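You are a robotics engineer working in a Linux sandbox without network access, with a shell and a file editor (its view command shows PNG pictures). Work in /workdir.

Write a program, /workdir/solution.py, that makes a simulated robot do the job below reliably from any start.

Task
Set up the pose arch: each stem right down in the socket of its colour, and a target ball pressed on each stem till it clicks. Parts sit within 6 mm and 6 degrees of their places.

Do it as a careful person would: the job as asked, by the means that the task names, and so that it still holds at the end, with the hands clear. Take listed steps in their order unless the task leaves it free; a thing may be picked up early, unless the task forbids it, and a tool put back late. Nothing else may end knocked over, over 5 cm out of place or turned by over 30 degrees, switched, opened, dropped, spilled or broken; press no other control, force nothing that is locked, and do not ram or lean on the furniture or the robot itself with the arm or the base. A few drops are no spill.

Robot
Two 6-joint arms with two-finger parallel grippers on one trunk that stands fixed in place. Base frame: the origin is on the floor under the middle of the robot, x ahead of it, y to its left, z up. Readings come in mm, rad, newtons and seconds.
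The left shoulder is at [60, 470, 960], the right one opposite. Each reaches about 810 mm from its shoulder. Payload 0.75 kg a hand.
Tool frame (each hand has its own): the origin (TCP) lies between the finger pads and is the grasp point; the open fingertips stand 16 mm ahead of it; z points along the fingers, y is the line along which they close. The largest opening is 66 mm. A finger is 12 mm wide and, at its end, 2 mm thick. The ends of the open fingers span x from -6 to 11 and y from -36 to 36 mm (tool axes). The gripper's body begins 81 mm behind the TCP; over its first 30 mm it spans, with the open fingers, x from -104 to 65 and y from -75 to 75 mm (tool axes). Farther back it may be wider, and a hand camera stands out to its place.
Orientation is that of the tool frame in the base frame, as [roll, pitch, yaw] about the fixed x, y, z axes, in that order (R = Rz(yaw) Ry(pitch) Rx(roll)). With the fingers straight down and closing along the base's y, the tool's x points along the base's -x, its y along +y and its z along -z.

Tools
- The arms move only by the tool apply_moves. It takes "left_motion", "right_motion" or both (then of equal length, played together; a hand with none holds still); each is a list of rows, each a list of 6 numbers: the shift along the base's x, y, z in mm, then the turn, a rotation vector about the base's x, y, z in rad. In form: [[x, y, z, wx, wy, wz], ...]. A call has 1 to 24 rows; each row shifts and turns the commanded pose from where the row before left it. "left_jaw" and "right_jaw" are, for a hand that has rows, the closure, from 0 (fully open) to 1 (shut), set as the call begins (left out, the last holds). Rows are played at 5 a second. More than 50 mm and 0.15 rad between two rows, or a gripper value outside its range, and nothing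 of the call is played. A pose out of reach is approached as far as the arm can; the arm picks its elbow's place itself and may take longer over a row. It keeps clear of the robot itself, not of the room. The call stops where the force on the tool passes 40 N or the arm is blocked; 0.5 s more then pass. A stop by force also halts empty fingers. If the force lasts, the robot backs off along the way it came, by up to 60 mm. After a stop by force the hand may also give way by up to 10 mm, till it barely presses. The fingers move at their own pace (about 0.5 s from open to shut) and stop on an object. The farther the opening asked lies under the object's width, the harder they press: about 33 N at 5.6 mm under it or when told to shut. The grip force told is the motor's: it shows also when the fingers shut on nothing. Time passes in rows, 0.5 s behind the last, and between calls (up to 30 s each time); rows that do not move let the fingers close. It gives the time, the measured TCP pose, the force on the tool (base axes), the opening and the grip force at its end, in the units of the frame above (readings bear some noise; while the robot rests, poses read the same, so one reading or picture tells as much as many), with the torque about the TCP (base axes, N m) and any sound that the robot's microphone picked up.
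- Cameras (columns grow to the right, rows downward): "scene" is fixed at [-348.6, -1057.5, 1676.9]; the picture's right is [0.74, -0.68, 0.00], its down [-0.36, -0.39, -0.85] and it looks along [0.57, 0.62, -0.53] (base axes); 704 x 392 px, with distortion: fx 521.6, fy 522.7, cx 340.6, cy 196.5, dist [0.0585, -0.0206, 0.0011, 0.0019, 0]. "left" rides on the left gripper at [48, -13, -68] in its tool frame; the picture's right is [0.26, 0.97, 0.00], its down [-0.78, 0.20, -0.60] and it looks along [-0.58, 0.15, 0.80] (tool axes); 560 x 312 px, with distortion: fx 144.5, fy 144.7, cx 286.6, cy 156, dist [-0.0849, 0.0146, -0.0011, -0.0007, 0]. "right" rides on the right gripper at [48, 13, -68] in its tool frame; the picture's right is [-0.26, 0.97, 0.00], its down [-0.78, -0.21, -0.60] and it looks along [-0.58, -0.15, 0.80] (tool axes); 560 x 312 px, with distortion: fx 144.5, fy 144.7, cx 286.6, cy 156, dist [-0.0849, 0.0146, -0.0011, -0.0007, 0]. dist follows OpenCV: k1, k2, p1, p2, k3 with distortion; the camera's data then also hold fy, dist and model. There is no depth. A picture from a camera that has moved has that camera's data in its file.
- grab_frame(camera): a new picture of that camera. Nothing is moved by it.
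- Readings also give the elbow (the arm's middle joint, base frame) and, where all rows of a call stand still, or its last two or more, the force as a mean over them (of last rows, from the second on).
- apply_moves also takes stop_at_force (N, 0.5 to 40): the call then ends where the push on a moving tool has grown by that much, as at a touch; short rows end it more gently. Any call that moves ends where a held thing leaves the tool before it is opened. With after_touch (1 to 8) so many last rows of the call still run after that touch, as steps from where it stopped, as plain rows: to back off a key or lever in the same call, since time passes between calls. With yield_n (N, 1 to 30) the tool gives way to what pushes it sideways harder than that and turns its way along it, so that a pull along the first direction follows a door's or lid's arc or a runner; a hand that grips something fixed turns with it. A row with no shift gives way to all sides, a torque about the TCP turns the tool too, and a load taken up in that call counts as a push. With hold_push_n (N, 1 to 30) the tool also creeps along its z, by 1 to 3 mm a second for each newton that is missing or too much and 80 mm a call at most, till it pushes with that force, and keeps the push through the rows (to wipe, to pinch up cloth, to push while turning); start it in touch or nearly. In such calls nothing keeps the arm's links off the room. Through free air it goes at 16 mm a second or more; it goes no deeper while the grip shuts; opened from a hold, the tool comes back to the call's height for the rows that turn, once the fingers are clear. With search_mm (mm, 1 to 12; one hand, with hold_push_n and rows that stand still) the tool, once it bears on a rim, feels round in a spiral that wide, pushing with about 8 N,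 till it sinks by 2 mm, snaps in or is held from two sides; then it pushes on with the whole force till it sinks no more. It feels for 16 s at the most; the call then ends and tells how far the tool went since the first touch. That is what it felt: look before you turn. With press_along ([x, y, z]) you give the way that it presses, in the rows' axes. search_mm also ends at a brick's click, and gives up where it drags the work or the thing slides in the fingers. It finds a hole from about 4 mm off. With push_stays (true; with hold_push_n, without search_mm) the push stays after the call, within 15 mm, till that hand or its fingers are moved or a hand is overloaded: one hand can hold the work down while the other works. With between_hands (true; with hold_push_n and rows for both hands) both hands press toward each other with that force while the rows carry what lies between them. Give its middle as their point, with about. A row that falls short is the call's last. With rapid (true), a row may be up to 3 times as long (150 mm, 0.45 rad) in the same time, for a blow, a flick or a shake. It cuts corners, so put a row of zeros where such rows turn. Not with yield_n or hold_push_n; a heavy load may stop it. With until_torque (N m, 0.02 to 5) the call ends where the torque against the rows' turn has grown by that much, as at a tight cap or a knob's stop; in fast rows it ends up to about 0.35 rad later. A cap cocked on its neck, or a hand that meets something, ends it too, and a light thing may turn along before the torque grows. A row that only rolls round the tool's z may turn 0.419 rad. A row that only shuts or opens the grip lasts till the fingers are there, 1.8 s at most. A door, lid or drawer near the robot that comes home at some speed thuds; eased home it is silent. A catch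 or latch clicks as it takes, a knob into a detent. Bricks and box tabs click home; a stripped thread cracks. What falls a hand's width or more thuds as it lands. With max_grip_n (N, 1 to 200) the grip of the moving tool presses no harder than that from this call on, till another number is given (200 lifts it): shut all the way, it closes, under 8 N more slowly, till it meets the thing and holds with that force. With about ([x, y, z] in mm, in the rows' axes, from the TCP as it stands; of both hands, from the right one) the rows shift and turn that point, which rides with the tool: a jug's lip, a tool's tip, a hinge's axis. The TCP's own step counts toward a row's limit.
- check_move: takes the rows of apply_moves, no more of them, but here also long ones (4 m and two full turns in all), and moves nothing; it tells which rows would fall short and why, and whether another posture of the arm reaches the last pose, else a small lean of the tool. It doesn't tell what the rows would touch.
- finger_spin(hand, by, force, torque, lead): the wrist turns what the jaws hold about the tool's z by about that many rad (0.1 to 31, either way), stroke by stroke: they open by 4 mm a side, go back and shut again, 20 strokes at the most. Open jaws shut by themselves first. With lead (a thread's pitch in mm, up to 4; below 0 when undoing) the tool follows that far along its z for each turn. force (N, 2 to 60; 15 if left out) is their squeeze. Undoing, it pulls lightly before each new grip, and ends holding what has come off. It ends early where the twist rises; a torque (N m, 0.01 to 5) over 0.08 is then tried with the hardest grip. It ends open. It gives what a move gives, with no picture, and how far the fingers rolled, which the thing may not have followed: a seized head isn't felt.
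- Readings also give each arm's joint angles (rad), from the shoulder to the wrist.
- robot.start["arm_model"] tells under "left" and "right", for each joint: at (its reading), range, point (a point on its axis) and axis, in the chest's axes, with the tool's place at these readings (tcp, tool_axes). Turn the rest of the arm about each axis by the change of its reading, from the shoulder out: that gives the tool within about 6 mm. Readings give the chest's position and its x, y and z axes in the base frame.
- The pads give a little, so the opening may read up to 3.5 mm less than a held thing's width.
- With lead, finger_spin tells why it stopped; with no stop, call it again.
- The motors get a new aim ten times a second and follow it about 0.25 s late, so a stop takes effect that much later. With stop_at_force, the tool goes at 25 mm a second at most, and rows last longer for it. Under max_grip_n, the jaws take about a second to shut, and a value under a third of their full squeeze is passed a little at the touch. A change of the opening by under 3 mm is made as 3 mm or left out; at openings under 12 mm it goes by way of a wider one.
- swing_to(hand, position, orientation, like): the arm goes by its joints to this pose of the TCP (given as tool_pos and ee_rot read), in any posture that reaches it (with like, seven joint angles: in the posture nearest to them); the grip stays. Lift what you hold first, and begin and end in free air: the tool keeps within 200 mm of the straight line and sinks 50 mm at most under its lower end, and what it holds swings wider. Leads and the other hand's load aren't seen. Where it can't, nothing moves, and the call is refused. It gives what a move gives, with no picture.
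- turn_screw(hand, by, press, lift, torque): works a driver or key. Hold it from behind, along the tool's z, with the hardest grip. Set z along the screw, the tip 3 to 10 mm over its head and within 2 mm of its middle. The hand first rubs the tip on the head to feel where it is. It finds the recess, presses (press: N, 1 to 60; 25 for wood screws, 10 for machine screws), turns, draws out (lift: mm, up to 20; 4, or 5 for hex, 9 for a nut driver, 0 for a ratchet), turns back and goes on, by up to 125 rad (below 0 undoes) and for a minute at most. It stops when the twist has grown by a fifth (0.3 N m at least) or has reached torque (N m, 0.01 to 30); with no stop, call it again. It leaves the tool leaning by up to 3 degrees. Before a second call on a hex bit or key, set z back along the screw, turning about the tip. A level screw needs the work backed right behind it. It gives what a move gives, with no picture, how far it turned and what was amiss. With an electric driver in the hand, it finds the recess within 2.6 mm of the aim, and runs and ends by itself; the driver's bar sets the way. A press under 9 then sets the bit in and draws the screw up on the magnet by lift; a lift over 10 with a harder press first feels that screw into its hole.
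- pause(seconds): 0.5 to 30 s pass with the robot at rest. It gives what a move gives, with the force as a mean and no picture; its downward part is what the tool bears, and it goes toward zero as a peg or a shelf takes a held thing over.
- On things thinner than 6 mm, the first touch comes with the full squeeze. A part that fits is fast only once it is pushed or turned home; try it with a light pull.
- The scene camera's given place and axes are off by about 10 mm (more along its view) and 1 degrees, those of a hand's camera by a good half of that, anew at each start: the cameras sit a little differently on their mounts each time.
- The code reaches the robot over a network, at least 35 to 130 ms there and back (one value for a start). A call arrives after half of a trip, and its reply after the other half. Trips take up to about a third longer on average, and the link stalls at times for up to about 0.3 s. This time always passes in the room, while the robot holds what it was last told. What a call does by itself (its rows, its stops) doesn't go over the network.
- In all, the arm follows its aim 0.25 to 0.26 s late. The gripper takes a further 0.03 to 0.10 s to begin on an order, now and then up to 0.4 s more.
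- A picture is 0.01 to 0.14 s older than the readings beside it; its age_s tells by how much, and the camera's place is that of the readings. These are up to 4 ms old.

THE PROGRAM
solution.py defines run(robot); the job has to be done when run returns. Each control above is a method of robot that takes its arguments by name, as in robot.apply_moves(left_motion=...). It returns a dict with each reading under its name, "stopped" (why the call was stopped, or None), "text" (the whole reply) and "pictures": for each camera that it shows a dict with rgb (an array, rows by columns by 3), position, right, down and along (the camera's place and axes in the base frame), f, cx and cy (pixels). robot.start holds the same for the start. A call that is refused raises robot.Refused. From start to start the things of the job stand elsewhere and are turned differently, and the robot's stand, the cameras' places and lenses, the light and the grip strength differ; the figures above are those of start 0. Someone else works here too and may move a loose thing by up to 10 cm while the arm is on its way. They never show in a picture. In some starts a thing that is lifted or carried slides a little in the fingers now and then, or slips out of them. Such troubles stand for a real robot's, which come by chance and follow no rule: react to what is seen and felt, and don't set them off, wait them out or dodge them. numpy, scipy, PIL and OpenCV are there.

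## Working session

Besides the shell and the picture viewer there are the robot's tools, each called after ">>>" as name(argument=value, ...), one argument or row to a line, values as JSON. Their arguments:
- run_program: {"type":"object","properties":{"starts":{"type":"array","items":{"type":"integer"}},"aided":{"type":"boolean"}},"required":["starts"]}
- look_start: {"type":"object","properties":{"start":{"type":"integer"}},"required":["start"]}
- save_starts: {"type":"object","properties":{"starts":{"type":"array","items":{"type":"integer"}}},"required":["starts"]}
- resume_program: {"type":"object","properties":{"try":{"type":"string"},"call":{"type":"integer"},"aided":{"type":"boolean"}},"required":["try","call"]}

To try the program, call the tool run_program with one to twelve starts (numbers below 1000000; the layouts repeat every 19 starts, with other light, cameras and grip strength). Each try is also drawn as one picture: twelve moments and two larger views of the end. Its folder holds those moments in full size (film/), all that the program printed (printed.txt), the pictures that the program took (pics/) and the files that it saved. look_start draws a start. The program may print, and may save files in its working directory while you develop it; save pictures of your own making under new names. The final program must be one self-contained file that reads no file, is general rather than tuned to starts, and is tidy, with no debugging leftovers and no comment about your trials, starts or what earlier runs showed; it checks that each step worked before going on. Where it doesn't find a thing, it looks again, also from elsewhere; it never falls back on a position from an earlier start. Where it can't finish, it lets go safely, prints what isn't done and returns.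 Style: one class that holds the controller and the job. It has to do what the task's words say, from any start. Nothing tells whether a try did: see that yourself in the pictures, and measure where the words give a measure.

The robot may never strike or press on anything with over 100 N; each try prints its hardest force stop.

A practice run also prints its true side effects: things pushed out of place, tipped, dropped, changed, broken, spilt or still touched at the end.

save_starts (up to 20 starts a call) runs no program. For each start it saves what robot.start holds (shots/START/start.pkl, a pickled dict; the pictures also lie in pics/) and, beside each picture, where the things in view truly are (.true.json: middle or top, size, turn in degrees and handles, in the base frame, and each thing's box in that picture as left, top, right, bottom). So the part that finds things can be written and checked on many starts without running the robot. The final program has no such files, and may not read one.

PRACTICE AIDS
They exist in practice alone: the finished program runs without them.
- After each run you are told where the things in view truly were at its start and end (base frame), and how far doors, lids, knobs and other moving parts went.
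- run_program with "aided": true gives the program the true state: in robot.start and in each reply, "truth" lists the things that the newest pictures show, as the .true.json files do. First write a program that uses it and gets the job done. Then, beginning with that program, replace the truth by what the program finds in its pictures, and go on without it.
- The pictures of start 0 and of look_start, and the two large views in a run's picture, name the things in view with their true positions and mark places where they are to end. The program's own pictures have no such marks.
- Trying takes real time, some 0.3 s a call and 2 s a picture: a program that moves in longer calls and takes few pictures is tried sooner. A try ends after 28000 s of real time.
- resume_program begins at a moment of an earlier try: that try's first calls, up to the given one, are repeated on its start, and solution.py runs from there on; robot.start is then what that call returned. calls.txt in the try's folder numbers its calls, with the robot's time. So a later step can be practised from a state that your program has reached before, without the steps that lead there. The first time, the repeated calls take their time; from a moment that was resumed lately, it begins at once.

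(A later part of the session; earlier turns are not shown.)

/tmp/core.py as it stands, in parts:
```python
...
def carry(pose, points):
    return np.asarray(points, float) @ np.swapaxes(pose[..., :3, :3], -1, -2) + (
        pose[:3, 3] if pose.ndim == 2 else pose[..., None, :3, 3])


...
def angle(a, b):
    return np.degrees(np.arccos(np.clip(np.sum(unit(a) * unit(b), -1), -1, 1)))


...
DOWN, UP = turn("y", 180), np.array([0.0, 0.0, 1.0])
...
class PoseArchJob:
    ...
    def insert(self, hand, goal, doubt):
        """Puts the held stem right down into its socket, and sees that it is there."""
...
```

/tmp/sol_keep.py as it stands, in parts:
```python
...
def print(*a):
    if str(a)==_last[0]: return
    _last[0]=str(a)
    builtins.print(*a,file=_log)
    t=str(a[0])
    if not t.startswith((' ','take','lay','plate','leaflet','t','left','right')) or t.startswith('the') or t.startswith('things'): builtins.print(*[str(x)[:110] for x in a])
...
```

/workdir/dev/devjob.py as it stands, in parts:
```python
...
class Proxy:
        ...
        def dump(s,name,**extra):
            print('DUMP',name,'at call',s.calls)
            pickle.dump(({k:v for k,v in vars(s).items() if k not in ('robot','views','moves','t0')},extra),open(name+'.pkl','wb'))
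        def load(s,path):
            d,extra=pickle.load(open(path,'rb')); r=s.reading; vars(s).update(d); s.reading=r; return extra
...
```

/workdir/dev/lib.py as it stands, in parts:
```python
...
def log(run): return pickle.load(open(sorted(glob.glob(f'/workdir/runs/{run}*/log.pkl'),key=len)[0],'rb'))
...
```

View /workdir/v/a.png

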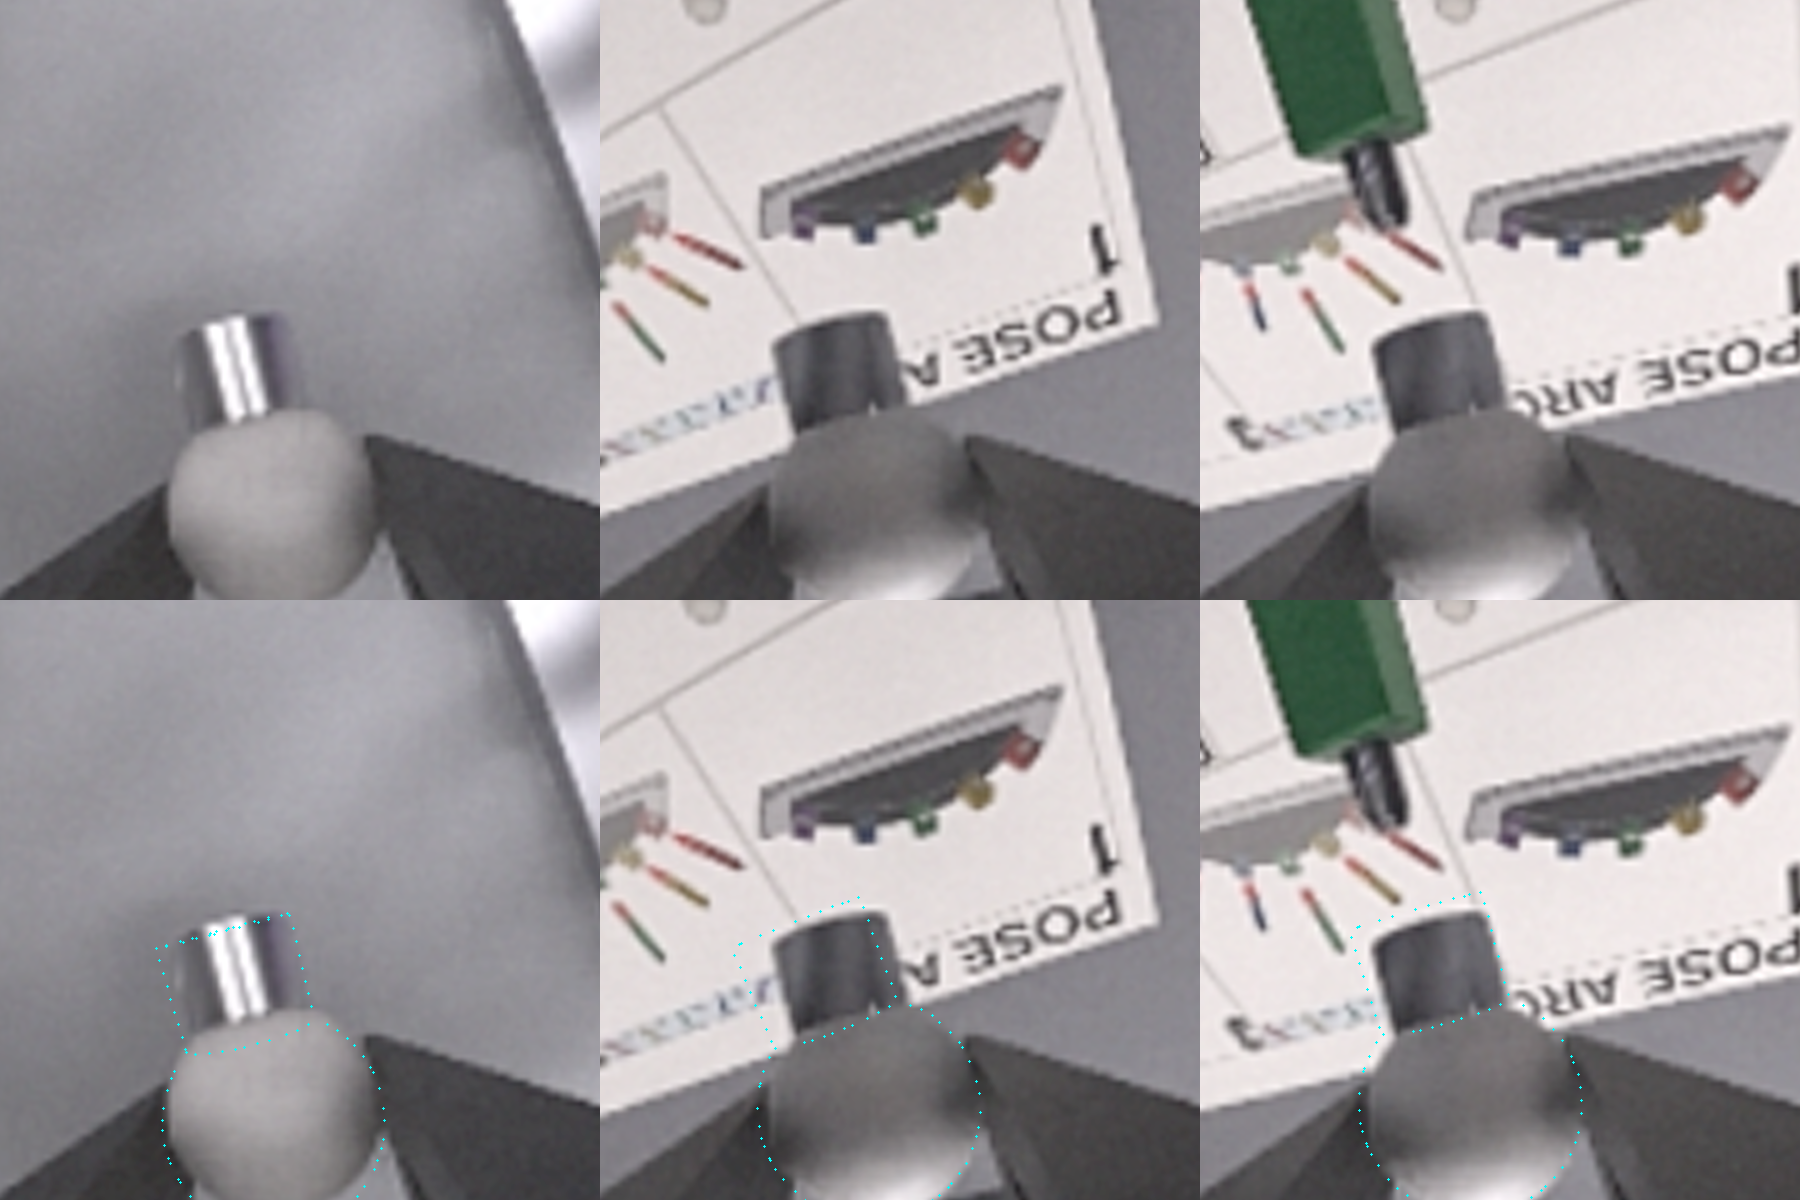

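```bash
cd /workdir && ls runs | tr '\n' ' '; cat > /tmp/r24.py <<'EOF'
import sys; sys.path.insert(0,'/workdir/dev')
from lib import *
# episodes of held balls with truth
EP=[]
for f in sorted(glob.glob('/workdir/runs/03[0-9]*/log.pkl')+glob.glob('/workdir/runs/02[89]*/log.pkl')):
    V,M=pickle.load(open(f,'rb')); run=f.split('/')[-2]
    if not V or not V[0]['truth']: continue
    cur=None
    for i,d in enumerate(V):
        if d['load']=='ball':
            if d['by'][0]=='take' or cur is None: cur=dict(run=run,views=[],before=V[i-3]); EP.append(cur)
            cur['views'].append(d)
        else: cur=None
def truth(d):
    tool=d['pose']@inv(d['mount'])
    T=[t for t in d['truth'] if 'ball' in t['name'] and norm(np.array(t['centre'])-tool[:3,3])<40]
    return (tool,T[0]) if T else (tool,None)
if __name__=='__main__':
  for e in EP:
    out=[]
    for d in e['views']:
        tool,t=truth(d)
        if t is None: continue
        G=e['views'][0]['grip']; ax=(tool@G)[:3,2]; c=carry(tool@G,[0,0,-5])
        tl,yw=np.radians([t['tilt'],t['yaw']])
        cand=[np.array([s*np.sin(tl)*np.cos(yw),s*np.sin(tl)*np.sin(yw),u*np.cos(tl)]) for s in (1,-1) for u in (1,-1)]
        a=min(cand,key=lambda a:angle(a,ax)); loc=tool[:3,:3].T@np.cross(ax,a)
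        out.append((d['call'],d['by'][0][:6],np.degrees(loc[1]).round(),(tool[:3,:3].T@(np.array(t['centre'])-c))[[0,2]].round()))
    big=max([abs(o[2]) for o in out],default=0)
    if big>6: print(e['run'],e['views'][0]['hand'],' '.join('%d:%s %d (%d,%d)'%(o[0],o[1],o[2],*o[3]) for o in out[:7]))
  print(len(EP))
  pickle.dump(EP,open('/tmp/ep.pkl','wb'))
EOF
python /tmp/r24.py | cut -c1-220
```

```text
002_start3 003_start3 004_start5 005_start13 005_start2 005_start6 006_start6 007_start2 008_start2 008_start9 009_start13 010_start9 011_start10 011_start14 011_start18 011_start5 011_start7 011_start8 012_start13 012_start18 012_start5 012_start7 013_start7 014_start13 015_start18 016_start5 017_start7 018_start18 019_start0 019_start13 019_start5 020_start5 021_start1 021_start11 022_start1 023_start1 024_start1 025_start1 026_start1 027_start1 028_start1 028_start4 029_start12 029_start15 029_start16 029_start17 029_start5 030_start1003 030_start1009 031_start190 031_start193 031_start196 031_start197 031_start198 031_start199 031_start200 031_start201 031_start203 031_start204 031_start208 032_start380 032_start381 032_start383 032_start385 032_start389 032_start392 033_start381 033_start383 033_start386 033_start389 033_start392 033_start394 034_start386 035_start2000 035_start2001 035_start2002 035_start2003 035_start2004 035_start2005 036_start571 036_start572 036_start573 036_start574 036_start582 036_start584 036_start585 036_start587 028_start1 right 381:take 2 (-1,0) 384:take_a -13 (1,0) 386:look_f -13 (0,0) 388:look_f -13 (0,0) 391:take_a -12 (1,0) 472:take_a -11 (2,-1) 474:look_f -12 (0,0)
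028_start1 right 539:take 2 (1,1) 542:take_a -19 (1,0) 544:look_f -20 (1,0) 546:look_f -20 (1,0) 549:take_a -20 (1,0)
028_start1 right 586:take 4 (0,1) 591:take_a 34 (2,0) 593:look_f 34 (3,0) 595:look_f 34 (2,0) 598:take_a 35 (2,0)
028_start1 right 637:take -1 (0,3) 640:take_a 27 (0,1) 642:look_f 27 (0,1) 645:take_a 26 (1,1)
028_start4 right 405:take -12 (6,1) 407:take_a -7 (-3,-4) 409:look_f -8 (-4,-3) 411:look_f -7 (-3,-4) 414:take_a -9 (-3,-3)
028_start4 right 441:take 6 (-3,0) 444:take_a -20 (-2,-3) 446:look_f -21 (-2,-3) 448:look_f -21 (-2,-4) 451:take_a -21 (-2,-3)
028_start4 right 491:take -1 (6,2) 495:take_a -27 (1,-5) 497:look_f -27 (0,-6) 499:look_f -26 (-1,-5) 502:take_a -28 (-1,-5)
028_start4 left 574:take 6 (-5,4) 579:take_a -34 (0,-2) 581:look_f -34 (0,-2) 583:look_f -34 (1,-2) 586:take_a -33 (0,-1)
029_start12 right 408:take -3 (3,0) 411:take_a 25 (-4,6) 413:look_f 25 (-4,6) 415:look_f 25 (-4,6) 418:take_a 24 (-4,6)
029_start12 right 448:take 2 (3,0) 451:take_a -19 (2,1) 453:look_f -19 (2,2) 455:look_f -20 (2,1) 458:take_a -20 (2,2)
029_start12 right 517:take 1 (-1,1) 520:take_a -10 (-2,0) 522:look_f -10 (-3,0) 524:look_f -10 (-3,-1) 527:take_a -10 (-3,0)
029_start12 left 591:take -12 (2,1) 596:take_a -12 (-2,6) 598:look_f -12 (-2,7) 600:look_f -11 (-1,6) 603:take_a -11 (-2,7)
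029_start15 right 415:take 1 (-5,-1) 418:take_a 25 (1,-3) 420:look_f 25 (1,-3) 422:look_f 26 (0,-2) 425:take_a 25 (1,-2)
029_start15 right 456:take 2 (-4,0) 459:take_a -20 (-2,1) 461:look_f -20 (-2,0) 463:look_f -20 (-2,1) 466:take_a -20 (-2,1)
029_start15 right 523:take 2 (-1,0) 527:take_a -28 (0,2) 529:look_f -28 (0,2) 531:look_f -27 (0,3) 534:take_a -27 (0,2)
029_start15 left 597:take -2 (-2,-1) 602:take_a -35 (-3,-4) 604:look_f -34 (-4,-4) 606:look_f -33 (-4,-3) 609:take_a -33 (-4,-3)
029_start16 right 373:take 1 (5,2) 375:take_a -14 (2,5) 377:look_f -14 (2,5) 379:look_f -14 (3,5) 382:take_a -14 (3,5)
029_start16 right 418:take 4 (7,4) 421:take_a -25 (0,7) 423:look_f -25 (0,6) 425:look_f -25 (1,7) 428:take_a -26 (0,7)
029_start16 right 468:take -1 (-7,3) 472:take_a -27 (4,10) 474:look_f -27 (4,9) 476:look_f -26 (4,9) 479:take_a -27 (4,9)
029_start16 left 541:take -3 (2,3) 544:take_a -33 (0,1) 546:look_f -33 (0,1) 548:look_f -33 (0,2) 551:take_a -32 (-1,1)
029_start17 right 437:take -3 (5,1) 440:take_a -12 (-1,3) 442:look_f -12 (-2,3) 444:look_f -12 (-1,3) 447:take_a -11 (-2,3)
029_start17 right 478:take 3 (-1,1) 481:take_a -19 (1,2) 483:look_f -20 (0,3) 485:look_f -21 (1,1) 488:take_a -19 (2,2)
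029_start17 right 550:take 2 (-4,1) 553:take_a -17 (-1,-1) 555:look_f -17 (-2,0) 557:look_f -18 (-1,-1) 560:take_a -19 (-2,-1)
029_start17 left 630:take -12 (1,2) 635:take_a -31 (0,3) 637:look_f -31 (-1,4) 639:look_f -31 (0,4) 642:take_a -31 (-1,4)
029_start5 right 421:take 1 (-3,5) 423:take_a -14 (1,6) 425:look_f -14 (1,6) 427:look_f -15 (1,6) 430:take_a -13 (2,6)
029_start5 right 468:take -1 (5,-1) 471:take_a -19 (3,7) 473:look_f -19 (4,6) 475:look_f -19 (4,7) 478:take_a -21 (4,7)
029_start5 right 508:take -2 (0,4) 513:take_a -26 (1,7) 515:look_f -27 (2,8) 517:look_f -26 (2,6) 520:take_a -28 (1,7)
029_start5 right 598:take -6 (3,1) 600:lay_do -9 (4,2)
029_start5 left 629:take -8 (5,3) 632:take_a -24 (2,6) 634:look_f -24 (2,6) 636:look_f -23 (2,6) 639:take_a -22 (2,5)
031_start190 right 401:take -16 (-6,3) 404:take_a 29 (1,7) 406:look_f 29 (2,6) 408:look_f 29 (2,7) 411:take_a 28 (2,6)
031_start190 right 495:take 1 (-8,3) 498:take_a 12 (-2,5) 500:look_f 12 (-2,5) 502:look_f 12 (-2,6) 505:take_a 12 (-3,5)
031_start190 right 537:take -3 (-1,5) 541:take_a -27 (0,11) 543:look_f -27 (1,10) 545:look_f -27 (1,11) 548:take_a -27 (2,10)
031_start190 left 629:take 11 (-5,1) 633:take_a -27 (-3,0) 635:look_f -27 (-3,0) 637:look_f -27 (-4,0) 640:take_a -28 (-4,0)
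031_start193 right 338:take 7 (-6,0) 341:take_a -7 (4,-3) 343:look_f 8 (2,-2) 345:look_f 7 (3,-3) 348:take_a 7 (3,-2)
031_start193 right 377:take 1 (-6,1) 379:take_a -27 (-5,3) 381:look_f -26 (-6,4) 383:look_f -26 (-5,3) 386:take_a -26 (-5,4)
031_start193 right 421:take 0 (2,1) 424:take_a -19 (1,-3) 426:look_f -20 (2,-3) 428:look_f -20 (2,-3) 431:take_a -19 (2,-3)
031_start193 right 463:take -1 (2,1) 467:take_a 34 (-2,-5) 469:look_f 34 (-3,-5) 471:look_f 34 (-3,-6) 474:take_a 35 (-3,-5)
031_start193 left 539:take -11 (4,2) 544:take_a 25 (2,0) 546:look_f 24 (3,0) 548:look_f 24 (2,0) 551:take_a 24 (2,1)
031_start196 right 363:take -7 (2,2) 365:take_a -1 (3,2) 367:look_f 1 (3,3) 369:look_f -1 (3,2) 372:take_a 1 (3,3)
031_start196 right 406:take 5 (1,2) 408:take_a 27 (5,-1) 410:look_f 26 (5,-1) 412:look_f 26 (5,0) 415:take_a 27 (4,-1)
031_start196 right 471:take 0 (4,4) 474:take_a -20 (1,3) 476:look_f -20 (2,3) 478:look_f -20 (1,3) 481:take_a -20 (1,3)
031_start196 right 521:take 0 (-3,2) 525:take_a -34 (2,4) 527:look_f -34 (3,5) 529:look_f -34 (3,5) 532:take_a -35 (3,4)
031_start196 left 608:take -2 (3,2) 612:take_a 33 (-3,1) 614:look_f 33 (-2,1) 616:look_f 33 (-2,0) 619:take_a 32 (-2,1)
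031_start197 right 396:take 3 (3,2) 399:take_a -26 (-2,3) 401:look_f -26 (-2,3) 403:look_f -26 (-2,2) 406:take_a -23 (-2,4)
031_start197 right 440:take -1 (3,2) 443:take_a -18 (2,-1) 445:look_f -18 (3,0) 447:look_f -18 (2,-1) 450:take_a -19 (2,0)
031_start197 right 496:take -3 (-5,1) 500:take_a 34 (-2,-2) 502:look_f 33 (-2,-2) 504:look_f 33 (-2,-3) 507:take_a 33 (-2,-3)
031_start197 left 577:take -6 (-2,3) 582:take_a -32 (4,3) 584:look_f -32 (5,2) 586:look_f -32 (4,3) 589:take_a -33 (4,2)
031_start198 right 442:take 13 (-1,0) 449:take_a 14 (-2,2) 451:look_f 14 (-1,1) 453:look_f 14 (-1,2) 456:take_a 17 (-1,1)
031_start198 right 493:take -8 (5,-1) 497:take_a 37 (2,-2) 499:look_f 36 (2,-1) 501:look_f 36 (2,-2) 504:take_a 37 (2,-2)
031_start198 left 670:take 7 (-3,1) 673:take_a -16 (0,2) 675:look_f -16 (2,2) 677:look_f -17 (1,2) 680:take_a -17 (1,2)
031_start199 right 471:take 4 (-3,-1) 474:lay_do 10 (-9,-4)
031_start199 left 502:take -17 (-9,-4) 504:take_a -5 (-3,-1) 506:look_f -4 (-4,-1) 508:look_f -4 (-4,-1) 511:take_a -3 (-4,-1)
031_start199 right 542:take 0 (-9,-2) 545:take_a 30 (3,-8) 547:look_f 31 (3,-9) 549:look_f 31 (3,-8) 552:take_a 31 (2,-9)
031_start199 left 621:take 1 (0,-2) 626:take_a 35 (1,-8) 628:look_f 35 (1,-8) 630:look_f 35 (1,-8) 633:take_a 34 (1,-8)
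031_start200 right 407:take -13 (2,0) 409:take_a 31 (-1,1) 411:look_f 31 (-1,1) 413:look_f 31 (-1,1) 416:take_a 30 (-2,1)
031_start200 right 448:take 0 (-2,-2) 451:take_a 25 (-2,2) 453:look_f 25 (-2,2) 455:look_f 26 (-3,1) 458:take_a 26 (-2,1)
031_start200 right 504:take 0 (1,0) 508:take_a -27 (-2,2) 510:look_f -27 (-1,2) 512:look_f -26 (-2,3) 515:take_a -27 (-2,3)
031_start200 left 586:take -1 (2,0) 589:take_a -34 (-3,0) 591:look_f -34 (-2,0) 593:look_f -33 (-3,0) 596:take_a -34 (-3,0)
031_start201 right 398:take 8 (-3,1) 401:lay_do 8 (2,1)
031_start201 left 435:take 6 (3,2) 438:take_a -27 (-1,4) 440:look_f -27 (-1,3) 442:look_f -28 (-1,4) 445:take_a -27 (-1,4)
031_start201 right 478:take -8 (-1,2) 482:take_a 43 (-2,5) 484:look_f 43 (-1,5) 486:look_f 43 (-2,5) 489:take_a 45 (-2,5)
031_start201 left 556:take 2 (3,0) 561:take_a 35 (-1,0) 563:look_f 35 (-1,0) 565:look_f 34 (-2,0) 568:take_a 35 (-3,0)
031_start203 right 420:take 4 (5,-4) 423:take_a -25 (5,-3) 425:look_f -25 (5,-3) 427:look_f -25 (6,-4) 430:take_a -25 (5,-3)
031_start203 right 511:take 3 (8,-3) 515:take_a -26 (-4,-4) 517:look_f -27 (-4,-3) 519:look_f -27 (-4,-4) 522:take_a -27 (-4,-4) 600:take_a -27 (-4,-5) 602:look_f -27 (-4,-5)
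031_start203 right 725:take -1 (-8,2) 729:take_a -27 (-5,0) 731:look_f -26 (-6,1) 733:look_f -26 (-5,0) 736:take_a -26 (-6,1)
031_start203 left 773:take -3 (-6,1) 778:take_a 28 (3,6) 780:look_f 27 (4,7) 782:look_f 28 (5,5) 785:take_a 28 (4,5)
031_start204 right 465:take 1 (-2,2) 468:take_a 25 (-2,4) 470:look_f 25 (-3,4) 472:look_f 26 (-3,4) 475:take_a 27 (-3,4)
031_start204 right 535:take 0 (0,1) 539:take_a -28 (-1,3) 541:look_f -27 (-1,3) 543:look_f -27 (-1,3) 546:take_a -29 (-1,3)
031_start204 right 592:take -1 (0,-1) 594:lay_do 7 (-1,1)
031_start204 left 625:take -3 (0,-1) 628:take_a -15 (-2,-3) 630:look_f -16 (-1,-3) 632:look_f -15 (-2,-2) 635:take_a -16 (-2,-3)
031_start208 right 381:take -7 (-2,5) 384:take_a 5 (0,5) 386:look_f 6 (1,5) 388:look_f 7 (0,5) 391:take_a 6 (0,4)
031_start208 right 492:take 2 (2,5) 498:take_a -11 (0,3) 500:look_f -11 (0,4) 502:look_f -11 (0,4) 505:take_a -11 (0,4) 576:take_a -11 (0,4) 578:look_f -11 (-1,4)
031_start208 right 663:take 2 (0,2) 666:take_a -27 (1,2) 668:look_f -26 (2,1) 670:look_f -26 (1,1) 673:take_a -26 (2,1)
031_start208 right 708:take 5 (-1,4) 711:take_a -9 (0,3) 713:look_f -9 (0,3) 715:look_f -9 (0,3) 718:take_a -9 (0,4)
031_start208 right 759:take -19 (-1,3) 762:lay_do -28 (-1,4)
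031_start208 left 793:take -16 (0,4) 797:take_a 1 (0,0) 799:look_f 2 (0,0) 801:look_f 2 (0,0) 804:take_a 3 (1,0)
032_start380 right 433:take -16 (-6,2) 436:take_a 35 (2,8) 438:look_f -12 (2,6) 440:look_f -12 (2,7) 443:take_a -10 (3,7)
032_start380 right 495:take -13 (-9,3) 498:take_a 13 (-2,5) 500:look_f 13 (-2,5) 502:look_f 13 (-2,5) 505:take_a 14 (-2,6)
032_start380 right 546:take -1 (-2,4) 550:take_a -28 (1,10) 552:look_f -29 (1,9) 554:look_f -28 (1,11) 557:take_a -28 (2,10)
032_start380 left 641:take 10 (-6,2) 645:take_a -26 (-4,2) 647:look_f -27 (-4,1) 649:look_f -27 (-5,1) 652:take_a -27 (-4,2)
032_start381 right 360:take 0 (0,2) 363:take_a 14 (1,1) 365:look_f 15 (1,1) 367:look_f 15 (1,1) 370:take_a 16 (1,0)
032_start381 right 402:take 11 (-1,3) 405:take_a -18 (0,2) 407:look_f -18 (-2,2) 409:look_f -19 (-1,2) 412:take_a -20 (-1,2) 575:take_a -17 (-2,2) 577:look_f -18 (-1,2)
032_start381 right 780:take -19 (-1,3) 783:take_a 19 (-2,3) 785:look_f 20 (-2,2) 787:look_f 19 (-2,2) 790:take_a 20 (-2,2)
032_start381 right 838:take 5 (1,0) 842:take_a 28 (0,-1) 844:look_f 29 (1,-1) 847:take_a 28 (0,-2)
032_start383 right 743:take 8 (-6,0) 746:take_a -26 (-2,-1) 748:look_f -26 (-3,-1) 750:look_f -26 (-2,-2) 753:take_a -25 (-2,-1) 839:take_a -25 (-3,-1) 841:look_f -24 (-2,-1)
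032_start383 right 950:take -6 (-6,2) 953:take_a -22 (0,0) 955:look_f -21 (0,0) 957:look_f -21 (0,-1) 960:take_a -23 (0,1) 1058:take_a -22 (0,1) 1060:look_f -22 (0,0)
032_start383 left 1211:take -4 (-5,1) 1216:take_a 26 (2,2) 1218:look_f 27 (2,2) 1220:look_f 27 (2,2) 1223:take_a -39 (1,1)
032_start385 right 461:take 0 (1,1) 463:take_a 23 (0,6) 465:look_f 24 (-1,6) 467:look_f 25 (0,6) 470:take_a 24 (0,6)
032_start385 left 584:take -3 (4,1) 586:take_a 19 (7,0) 588:look_f 20 (7,0) 590:look_f 20 (6,0) 593:take_a 20 (6,0)
032_start385 right 645:take -1 (-4,6) 649:take_a -25 (2,7) 651:look_f -24 (2,8) 653:look_f -24 (3,7) 656:take_a -27 (1,8)
032_start385 right 698:take -6 (3,1) 700:lay_do -9 (5,1)
032_start385 left 732:take -8 (4,2) 735:take_a -23 (1,5) 737:look_f -23 (2,5) 739:look_f -23 (2,5) 742:take_a -22 (2,5)
032_start389 right 645:take -1 (-9,-1) 648:take_a 34 (4,-8) 650:look_f 34 (4,-8) 652:look_f 34 (3,-8) 655:take_a 32 (3,-7) 810:take_a 34 (3,-7) 812:look_f 33 (3,-7)
032_start392 right 784:take -16 (5,2) 787:take_a 1 (2,5) 789:look_f 1 (3,6) 791:look_f 1 (2,5) 794:take_a 0 (3,6)
032_start392 right 832:take -6 (3,2) 835:take_a -33 (-4,5) 837:look_f -34 (-4,6) 839:look_f -33 (-4,5) 842:take_a -32 (-3,5)
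032_start392 left 917:take 23 (6,3) 920:take_a -33 (-2,7) 922:look_f -33 (-2,7) 924:look_f -33 (-1,7) 927:take_a -33 (-2,7)
033_start381 right 643:take 0 (0,1) 646:take_a 9 (0,1) 648:look_f 10 (0,1) 650:look_f 10 (0,1) 653:take_a 12 (0,1)
033_start381 right 683:take 11 (1,3) 686:take_a -18 (1,2) 688:look_f -18 (0,1) 690:look_f -18 (0,2) 693:take_a -19 (0,1)
033_start381 right 758:take -1 (0,3) 762:take_a -35 (-1,2) 764:look_f -34 (-1,2) 766:look_f -35 (-1,2) 769:take_a -34 (-1,2)
033_start381 right 810:take 3 (0,1) 814:take_a 27 (1,-1) 816:look_f 28 (1,-1) 819:take_a 27 (1,-1)
033_start386 right 581:take 3 (3,3) 583:take_a 26 (4,0) 585:look_f 26 (4,0) 587:look_f 26 (4,0) 590:take_a 28 (5,0)
033_start386 right 640:take -7 (1,5) 644:take_a 34 (1,6) 646:look_f 35 (1,6) 648:look_f 35 (1,6) 651:take_a 36 (1,6)
033_start386 left 714:take -22 (2,2) 719:take_a -11 (-1,3) 721:look_f -11 (-1,3) 723:look_f -12 (-1,3) 726:take_a -10 (-1,3)
033_start386 right 931:take 1 (-3,3) 934:take_a -19 (1,4) 936:look_f -20 (1,4) 938:look_f -21 (1,4) 941:take_a -19 (1,3)
033_start389 left 635:take 5 (-9,-2) 637:take_a -11 (-4,2) 639:look_f -10 (-5,2) 641:look_f -10 (-5,2) 644:take_a -11 (-5,2)
033_start389 right 675:take -2 (-9,0) 678:take_a 27 (1,-5) 680:look_f 28 (1,-4) 682:look_f 27 (0,-4) 685:take_a 26 (1,-5)
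033_start389 left 815:take 2 (-10,0) 818:take_a -21 (2,-2) 820:look_f -20 (1,-2) 822:look_f -20 (2,-2) 825:take_a -21 (1,-1)
033_start392 right 686:take 0 (4,2) 690:take_a -13 (0,7) 692:look_f -14 (1,8) 694:look_f -13 (0,7) 697:take_a -13 (1,7)
033_start392 right 730:take 4 (3,-1) 733:take_a -18 (2,3) 735:look_f -19 (3,4) 737:look_f -18 (3,3) 740:take_a -19 (3,3)
033_start392 right 820:take 2 (-1,2) 823:take_a -11 (-3,0) 825:look_f -10 (-3,0) 827:look_f -11 (-2,0) 830:take_a -11 (-3,0)
033_start392 right 871:take -4 (-1,0) 875:lay_do -13 (5,0)
033_start392 right 902:take -13 (5,2) 904:lay_do -12 (6,1)
033_start392 right 931:take -12 (6,1) 933:lay_do -11 (6,1)
033_start392 right 961:take -12 (6,0) 963:lay_do -9 (6,1)
033_start392 right 989:take -11 (6,0) 991:lay_do -11 (7,0)
033_start392 right 1017:take -13 (6,0) 1019:lay_do -11 (6,1)
033_start392 right 1044:take -12 (6,1) 1046:lay_do -11 (5,1)
033_start392 right 1074:take -13 (6,1) 1076:lay_do -11 (6,1)
033_start392 right 1104:take -14 (5,2) 1106:lay_do -12 (6,1)
033_start392 left 1149:take -26 (6,3) 1154:take_a -16 (-1,6) 1156:look_f -15 (-1,6) 1158:look_f -15 (0,6) 1161:take_a -14 (-1,6)
033_start394 right 628:take 0 (0,-1) 630:take_a 24 (-1,1) 632:look_f 24 (-2,1) 634:look_f 24 (-1,2) 637:take_a 24 (-2,1)
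033_start394 left 741:take -20 (4,-1) 745:take_a -1 (-2,-2) 747:look_f -1 (-2,-2) 749:look_f 0 (-3,-2) 752:take_a 0 (-2,-1)
033_start394 right 795:take -7 (-2,-4) 800:take_a 40 (0,-2) 802:look_f 40 (0,-1) 804:look_f -28 (0,-3) 807:take_a 41 (0,-2)
036_start571 right 504:take 2 (0,2) 508:take_a 13 (1,1) 510:look_f 14 (1,1) 512:look_f 14 (1,1) 515:take_a 14 (2,1)
036_start571 right 561:take -2 (-1,3) 565:take_a -21 (-1,3) 567:look_f -22 (-2,2) 569:look_f -21 (-1,3) 572:take_a -21 (-1,2)
036_start571 right 617:take -2 (0,3) 622:take_a 34 (1,12) 624:look_f 35 (2,11) 626:look_f 35 (1,12) 629:take_a 34 (1,11)
036_start571 right 688:take -13 (-1,6) 693:take_a -18 (-1,6) 695:look_f -18 (-1,6) 697:look_f -18 (-1,5) 700:take_a -18 (-1,5)
036_start571 right 761:take 3 (1,3) 766:take_a 28 (0,0) 769:take_a 28 (1,0)
036_start572 right 447:take 1 (4,2) 451:take_a 27 (2,0) 453:look_f 28 (2,0) 455:look_f 28 (2,0) 458:take_a 27 (2,0)
036_start572 right 499:take 3 (1,3) 502:take_a 6 (-2,6) 504:look_f 7 (-2,6) 506:look_f 6 (-1,7) 509:take_a 6 (-2,6)
036_start572 right 549:take -1 (2,3) 554:take_a 35 (1,4) 556:look_f 34 (1,5) 558:look_f 34 (1,5) 561:take_a 35 (1,5)
036_start572 left 665:take 11 (-2,0) 671:take_a -37 (-1,-2) 673:look_f -38 (-1,-1) 675:look_f -38 (-1,-2) 678:take_a -38 (-1,-2)
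036_start573 right 694:take 1 (-4,3) 697:take_a -19 (-2,3) 699:look_f -20 (-3,3) 701:look_f -20 (-3,2) 704:take_a -20 (-2,3)
036_start573 right 734:take 2 (2,3) 738:take_a -18 (3,1) 740:look_f -19 (5,1) 742:look_f -20 (4,0) 745:take_a -19 (4,1)
036_start573 right 787:take -3 (-1,7) 792:take_a 32 (0,0) 794:look_f 32 (-1,1) 796:look_f 33 (-1,0) 799:take_a 33 (-1,0)
036_start573 left 923:take 1 (1,7) 926:take_a 8 (5,3) 928:look_f 8 (4,3) 930:look_f 8 (4,3) 933:take_a 9 (4,3)
036_start574 right 900:take -8 (5,2) 904:take_a 21 (-3,-2) 906:look_f 21 (-3,-1) 908:look_f 21 (-3,-2) 911:take_a 20 (-3,-2)
036_start574 right 985:take 0 (4,4) 990:take_a -25 (-1,-3) 992:look_f -26 (-2,-2) 994:look_f -25 (-2,-3) 997:take_a -28 (-2,-2)
036_start574 right 1100:take -8 (-4,1) 1104:lay_do -7 (2,1)
036_start574 left 1142:take -1 (2,2) 1145:take_a 23 (4,-2) 1147:look_f 23 (4,-2) 1149:look_f 23 (4,-2) 1152:take_a 24 (4,-2)
036_start582 right 627:take -14 (-4,6) 631:take_a 15 (-3,11) 633:look_f 15 (-4,12) 635:look_f 14 (-3,11) 638:take_a 13 (-3,12) 795:take_a 11 (-3,12) 797:look_f 11 (-3,12)
036_start582 right 1020:take -18 (0,1) 1025:take_a 35 (-1,7) 1027:look_f 35 (-1,8) 1029:look_f 35 (-1,7) 1032:take_a 33 (-1,7)
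036_start582 right 1101:take 1 (3,2) 1105:take_a -18 (2,5) 1107:look_f -18 (2,5) 1109:look_f -18 (2,4) 1112:take_a -21 (2,5)
036_start582 right 1144:take 2 (-1,2) 1148:take_a -11 (-2,0) 1150:look_f -10 (-2,0) 1152:look_f -10 (-3,-1) 1155:take_a -11 (-3,-1)
036_start582 right 1194:take -5 (-2,0) 1199:lay_do -13 (1,-1)
036_start582 left 1234:take -20 (3,3) 1240:take_a -33 (1,5) 1242:look_f -33 (0,5) 1244:look_f -33 (1,5) 1247:take_a -33 (0,5)
036_start584 right 671:take -7 (-1,-1) 675:take_a 23 (-3,2) 677:look_f 24 (-2,2) 679:look_f 23 (-2,2) 682:take_a 26 (-2,2)
036_start584 right 718:take -10 (1,3) 723:take_a -27 (-1,4) 725:look_f -26 (-2,5) 727:look_f -27 (-1,5) 730:take_a -27 (-2,5) 813:take_a -26 (-1,4) 815:look_f -26 (-1,4)
036_start584 right 954:take 3 (0,-1) 960:take_a -35 (0,1) 962:look_f -35 (0,1) 964:look_f -35 (0,0) 967:take_a -33 (0,1)
036_start584 left 1046:take -14 (2,-1) 1050:take_a -29 (-1,-1) 1052:look_f -29 (-2,-1) 1054:look_f -29 (-2,0) 1057:take_a -29 (-1,-1)
036_start585 right 599:take 2 (-3,1) 603:take_a 26 (0,-1) 605:look_f 27 (0,-2) 607:look_f 27 (0,-1) 610:take_a 27 (0,-1)
036_start585 right 643:take 2 (-4,2) 647:take_a -20 (-3,1) 649:look_f -20 (-3,1) 651:look_f -20 (-3,1) 654:take_a -19 (-4,2)
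036_start585 right 711:take 2 (-1,0) 716:take_a -35 (3,2) 718:look_f -34 (4,1) 720:look_f -34 (3,2) 723:take_a -34 (3,2)
036_start585 left 793:take 3 (-3,-2) 796:take_a 21 (-2,-3) 798:look_f 21 (-1,-4) 800:look_f 21 (-2,-3) 803:take_a 21 (-2,-3)
036_start587 right 576:take 2 (4,0) 580:take_a -14 (-3,3) 582:look_f -14 (-3,3) 584:look_f -14 (-3,2) 587:take_a -12 (-3,2)
036_start587 right 622:take -1 (0,-1) 626:take_a -20 (-2,0) 628:look_f -20 (-1,1) 630:look_f -20 (-2,0) 633:take_a -20 (-2,0)
036_start587 right 666:take 5 (-4,0) 670:take_a -16 (-3,-1) 672:look_f -17 (-3,0) 674:look_f -16 (-3,-1) 677:take_a -18 (-3,0)
036_start587 right 721:take 1 (-2,0) 724:lay_do 7 (1,-3)
036_start587 left 758:take 1 (1,2) 762:take_a -7 (-1,5) 764:look_f -7 (-2,5) 766:look_f -6 (-1,4) 769:take_a -8 (-2,5)
226
```

```bash
cd /workdir && cat > /tmp/r25.py <<'EOF'
import sys; sys.path.insert(0,'/workdir/dev')
from lib import *
EP=pickle.load(open('/tmp/ep.pkl','rb'))
def truth(d,r=40):
    tool=d['pose']@inv(d['mount'])
    T=sorted([t for t in d['truth'] if 'ball' in t['name'] and norm(np.array(t['centre'])-tool[:3,3])<r],key=lambda t:norm(np.array(t['centre'])-tool[:3,3]))
    return (tool,T[0]) if T else (tool,None)
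if __name__=='__main__':
  D=[]
  for k,e in enumerate(EP):
    tb,t0=truth(e['before'],75); d=e['views'][0]; tool,t1=truth(d)
    if t0 is None or t1 is None or d['by'][0]!='take': continue
    G=d['grip']; last=e['views'][min(4,len(e['views'])-1)]; tl,t2=truth(last)
    est0=angle((tool@G)[:3,2],UP); est2=angle((tl@last['grip'])[:3,2],UP); est2g=angle((tl@G)[:3,2],UP)
    D.append((t1['tilt']-t0['tilt'],t1['centre'][2]-t0['centre'][2]))
    if abs(t1['tilt']-t0['tilt'])>=6 or t2 and abs(t2['tilt']-est2)>6:
        print(k,e['run'][:12],d['hand'][0],d['call'],'tilt',t0['tilt'],t1['tilt'],'est %.0f'%est0,'rise',t1['centre'][2]-t0['centre'][2],'| later',last['by'][0][:6],t2 and t2['tilt'],'est %.0f'%est2,'slant %.0f depth %.1f'%(angle(-G[:3,2],UP),G[2,3]), 'w',d['width'],last['width'])
  D=np.array(D); print(len(D),np.percentile(D,[5,25,50,75,95],axis=0))
EOF
python /tmp/r25.py | cut -c1-160 | head -60
```

```text
42 031_start190 r 401 tilt 0 75 est 77 rise -144.0 | later take_a 28 est 27 slant 75 depth 10.7 w 25.9 25.9
47 031_start193 r 338 tilt 75 75 est 68 rise 44.0 | later take_a 7 est 1 slant 50 depth 6.2 w 25.9 25.9
86 031_start201 r 398 tilt 75 75 est 67 rise 44.0 | later lay_do 83 est 75 slant 62 depth 6.0 w 25.9 25.9
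88 031_start201 r 478 tilt 75 75 est 79 rise 44.0 | later take_a 45 est 38 slant 75 depth 8.9 w 25.9 25.9
110 032_start380 r 433 tilt 0 74 est 77 rise -142.0 | later take_a 28 est 26 slant 75 depth 5.7 w 25.9 25.9
193 036_start573 l 923 tilt 75 75 est 61 rise 46.0 | later take_a 49 est 37 slant 50 depth 5.8 w 25.9 25.9
199 036_start582 r 627 tilt 75 63 est 77 rise 42.0 | later take_a 14 est 1 slant 75 depth 6.5 w 25.7 25.7
210 036_start584 r 718 tilt 75 66 est 76 rise 44.0 | later take_a 38 est 37 slant 75 depth 6.6 w 25.8 25.8
223 [[ 0. 43.]
 [ 0. 45.]
 [ 0. 46.]
 [ 0. 46.]
 [ 1. 48.]]
```

```bash
cd /workdir && sed -n '/^def outline/,$p' src/b_vis.py | sed -n '1,135p'
```

```text
def outline(view, thing, blockers, spacing=2.5):
    """Points on the edges of a thing that the camera sees, and the way across each edge in the picture."""
    eye = carry(inv(thing.pose), view.pose[:3, 3])
    rows = []
    for number, body in enumerate(thing.solids):
        if body.look:
            facing = ((eye - body.ends[:, :1]) * body.normals).sum(2) > 0
            rim = facing[:, 0] != facing[:, 1]
            crease = facing.all(1) & (body.normals.prod(1).sum(1) < 0.9) & (body.look != "dark")
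            sight = unit(body.ends - eye)
            length = (rim | crease) * np.radians(angle(sight[:, 0], sight[:, 1])) * view.focal[0] / spacing
            total = np.cumsum(length)
            marks = np.arange(0.5, total[-1])
            edge = np.searchsorted(total, marks)
            along = body.ends[edge, 1] - body.ends[edge, 0]
            point = body.ends[edge, 1] - along * ((total[edge] - marks) / length[edge])[:, None]
            rows.append(np.c_[point, unit(along), body.normals[edge].sum(1), rim[edge], np.full(len(edge), number)])
    rows = np.vstack(rows)
    rows = rows[in_frame(view, project(view, carry(thing.pose, rows[:, :3])))]
    rows = rows[~hidden(view, carry(thing.pose, rows[:, :3]), [thing] + blockers)]
    pixels, ahead, outside = (project(view, carry(thing.pose, rows[:, :3] + 0.1 * way))
                              for way in (0, rows[:, 3:6], rows[:, 6:9]))
    across = unit(ahead - pixels)[:, ::-1] * (1, -1)
    across *= np.where(((outside - pixels) * across).sum(1) < 0, -1, 1)[:, None]
    # Edges that run side by side within the blur can't be told apart.
    i, j = cKDTree(pixels).query_pairs(3.5, output_type="ndarray").T
    apart = np.abs(((pixels[i] - pixels[j]) * across[i]).sum(1))
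    twins = (np.abs((across[i] * across[j]).sum(1)) > 0.97) & (apart > 0.6) & (apart < 2.7)
    keep = ~np.isin(np.arange(len(rows)), np.r_[i[twins], j[twins]])
    part = rows[keep, 10].astype(int)
    return Record(points=rows[keep, :3], pixels=pixels[keep], across=across[keep], rim=rows[keep, 9] > 0, part=part,
                  looks=np.array([body.look or "" for body in thing.solids])[part])


def find_edges(view, marks, reach):
    """For each point of an outline, the nearest fitting edge in the picture and how much it counts."""
    offsets = np.arange(-reach - 2.5, reach + 2.6, 0.5)
    line = marks.pixels[:, None] + offsets[:, None] * marks.across[:, None]
    sideways = (marks.across[:, ::-1] * (1, -1))[:, None]
    profile = np.maximum(sum(sample(view.image, line + k * sideways) for k in (-1, 0, 1)) / 3, 0)
    slope = 2 * gaussian_filter1d(profile, 1.2, axis=1, order=1)
    strength = norm(slope, axis=2)
    peak = (strength >= np.roll(strength, 1, 1)) & (strength > np.roll(strength, -1, 1)) & (np.abs(offsets) <= reach)
    merit = peak * (strength > 3) * np.minimum(strength, 25) ** 0.7 * np.exp(-2 * (offsets / reach) ** 2)
    merit[marks.looks == "dark"] *= slope[marks.looks == "dark"].sum(2) > 12
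    for colour in set(marks.looks) & set(HUES):
        these = marks.looks == colour
        painted = sample(view.colours[colour], line[these]) > 0.5
        merit[these] *= np.roll(painted, 4, 1) & (np.roll(painted, -5, 1) != marks.rim[these, None])
    row, column = np.arange(len(line)), np.clip(merit.argmax(1), 2, len(offsets) - 3)
    worth = (merit.max(1, initial=0) > 0) * np.minimum(strength[row, column] / 12, 1)
    # Blur mixes light, not grey values, so the exact place is taken from the picture without its gamma.
    strength = norm(gaussian_filter1d(profile ** 1.6, 1.2, axis=1, order=1), axis=2)
    column += np.argmax([strength[row, column + k] for k in (-1, 0, 1)], 0) - 1
    before, at, after = (strength[row, column + k] for k in (-1, 0, 1))
    fine = np.clip(0.25 * (before - after) / np.minimum(before - 2 * at + after, -1e-6), -0.5, 0.5)
    return marks.pixels + (offsets[column] + fine)[:, None] * marks.across, worth


def placed(thing, pose):
    return Record(solids=thing.solids, pose=pose)


def search(sights, thing, pivot, doubt):
    """The pose, within about doubt (in the pivot's frame), that best lays a thing on its colours.

    Each of the sights is a picture and the things that may be in the way in it.
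    """
    outlines = [(view, outline(view, thing, blockers)) for view, blockers in sights]
    rims = [(view, colour, marks.points[these], marks.across[these]) for view, marks in outlines
            for colour in sorted(set(marks.looks) & set(view.colours)) for these in [(marks.looks == colour) & marks.rim]]
    mean, width, random = np.zeros(6), doubt, np.random.default_rng(0)
    for blur in (3, 3, 2.5, 2, 1.5, 1.5, 1, 1, 1) if rims else ():
        steps = mean + width * random.normal(size=(250, 6))
        poses = pivot @ from_step(steps) @ inv(pivot) @ thing.pose
        merit = -((steps / doubt) ** 2).sum(1)
        for view, colour, points, across in rims:
            layer = cv2.GaussianBlur(view.colours[colour], (0, 0), blur)
            pixels, across = project(view, carry(poses, points)), (blur + 1) * across
            merit += (sample(layer, pixels - across) - sample(layer, pixels + across)).sum(1) * blur
        best = steps[np.argsort(-merit)[:20]]
        mean, width = best[:10].mean(0), (width + best.std(0)) / 2
    return pivot @ from_step(mean) @ inv(pivot) @ thing.pose


def fit(sights, thing, pivot, doubt, reaches=(5, 4, 3, 2)):
    """Fits a thing's edges to the sights, keeping within about doubt of its pose.

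    Gives the pose, the information on it (in the pivot's frame), and for each of the thing's solids
    the number of edge points in sight and the number that met an edge.
    """
    start, total = inv(pivot) @ thing.pose, np.zeros(6)
    for reach in reaches:
        moved = placed(thing, pivot @ from_step(total) @ start)
        found = [(view, marks, *find_edges(view, marks, reach))
                 for view, marks in ((view, outline(view, moved, blockers)) for view, blockers in sights)]
        for _ in range(3):
            errors, slopes = [], []
            for view, marks, edges, _ in found:
                local = carry(from_step(total) @ start, marks.points)
                error = [((project(view, carry(pivot, local + way)) - edges) * marks.across).sum(1)
                         for way in np.vstack([np.zeros(3), 0.01 * np.eye(3)])]
                slope = (np.array(error[1:]) - error[0]).T / 0.01
                errors.append(error[0])
                slopes.append(np.c_[slope, np.cross(local - total[:3], slope)])
            error, slope, worth = np.concatenate(errors), np.vstack(slopes), np.concatenate([f[3] for f in found])
            weights = worth / (1 + (error / (0.35 * reach)) ** 2) ** 2 / 0.5 ** 2
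            information = slope.T @ (slope * weights[:, None])
            total -= np.linalg.solve(information + np.diag(doubt ** -2.0), slope.T @ (weights * error) + total / doubt ** 2)
    part = np.concatenate([f[1].part for f in found])
    telling = np.concatenate([f[1].rim | (f[1].looks == "plain") for f in found])
    seen, met = (np.bincount(part, telling * w, len(thing.solids)) for w in (1, (worth > 0) & (np.abs(error) < 0.8)))
    return Record(pose=pivot @ from_step(total) @ start, information=information, seen=seen, met=met,
                  count=met.sum(), share=met.sum() / max(seen.sum(), 1))


def match(sights, thing, pivot, doubt):
    """Searches for a thing by its colours, then fits its edges."""
    return fit(sights, placed(thing, search(sights, thing, pivot, doubt)), pivot, doubt)


def fixture_candidates(view, thing, count=4):
    """The likeliest poses on the table of a thing with several colours, facing the robot."""
    places = lattice(range(220, 720, 7), range(-450, 550, 7), 0)[:, :, 0]
    layers = {colour: cv2.GaussianBlur(cv2.dilate(layer, np.ones((3, 3))), (0, 0), 2) for colour, layer in view.colours.items()}
    yaws, merit = np.arange(-40, 41, 8), []
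    for yaw in yaws:
        pose = shift(z=TABLE) @ turn("z", yaw)
        merit.append(0)
        for body in thing.solids:
            if body.look in HUES:
                pixels = project(view, places + carry(pose, body.centre + (0, 0, 10)))
                merit[-1] += sample(layers[body.look], pixels) * in_frame(view, pixels)
    merit = np.array(merit)
    peaks = np.argwhere((merit == maximum_filter(merit, (len(yaws), 7, 7))) & (merit > 1.2))
```

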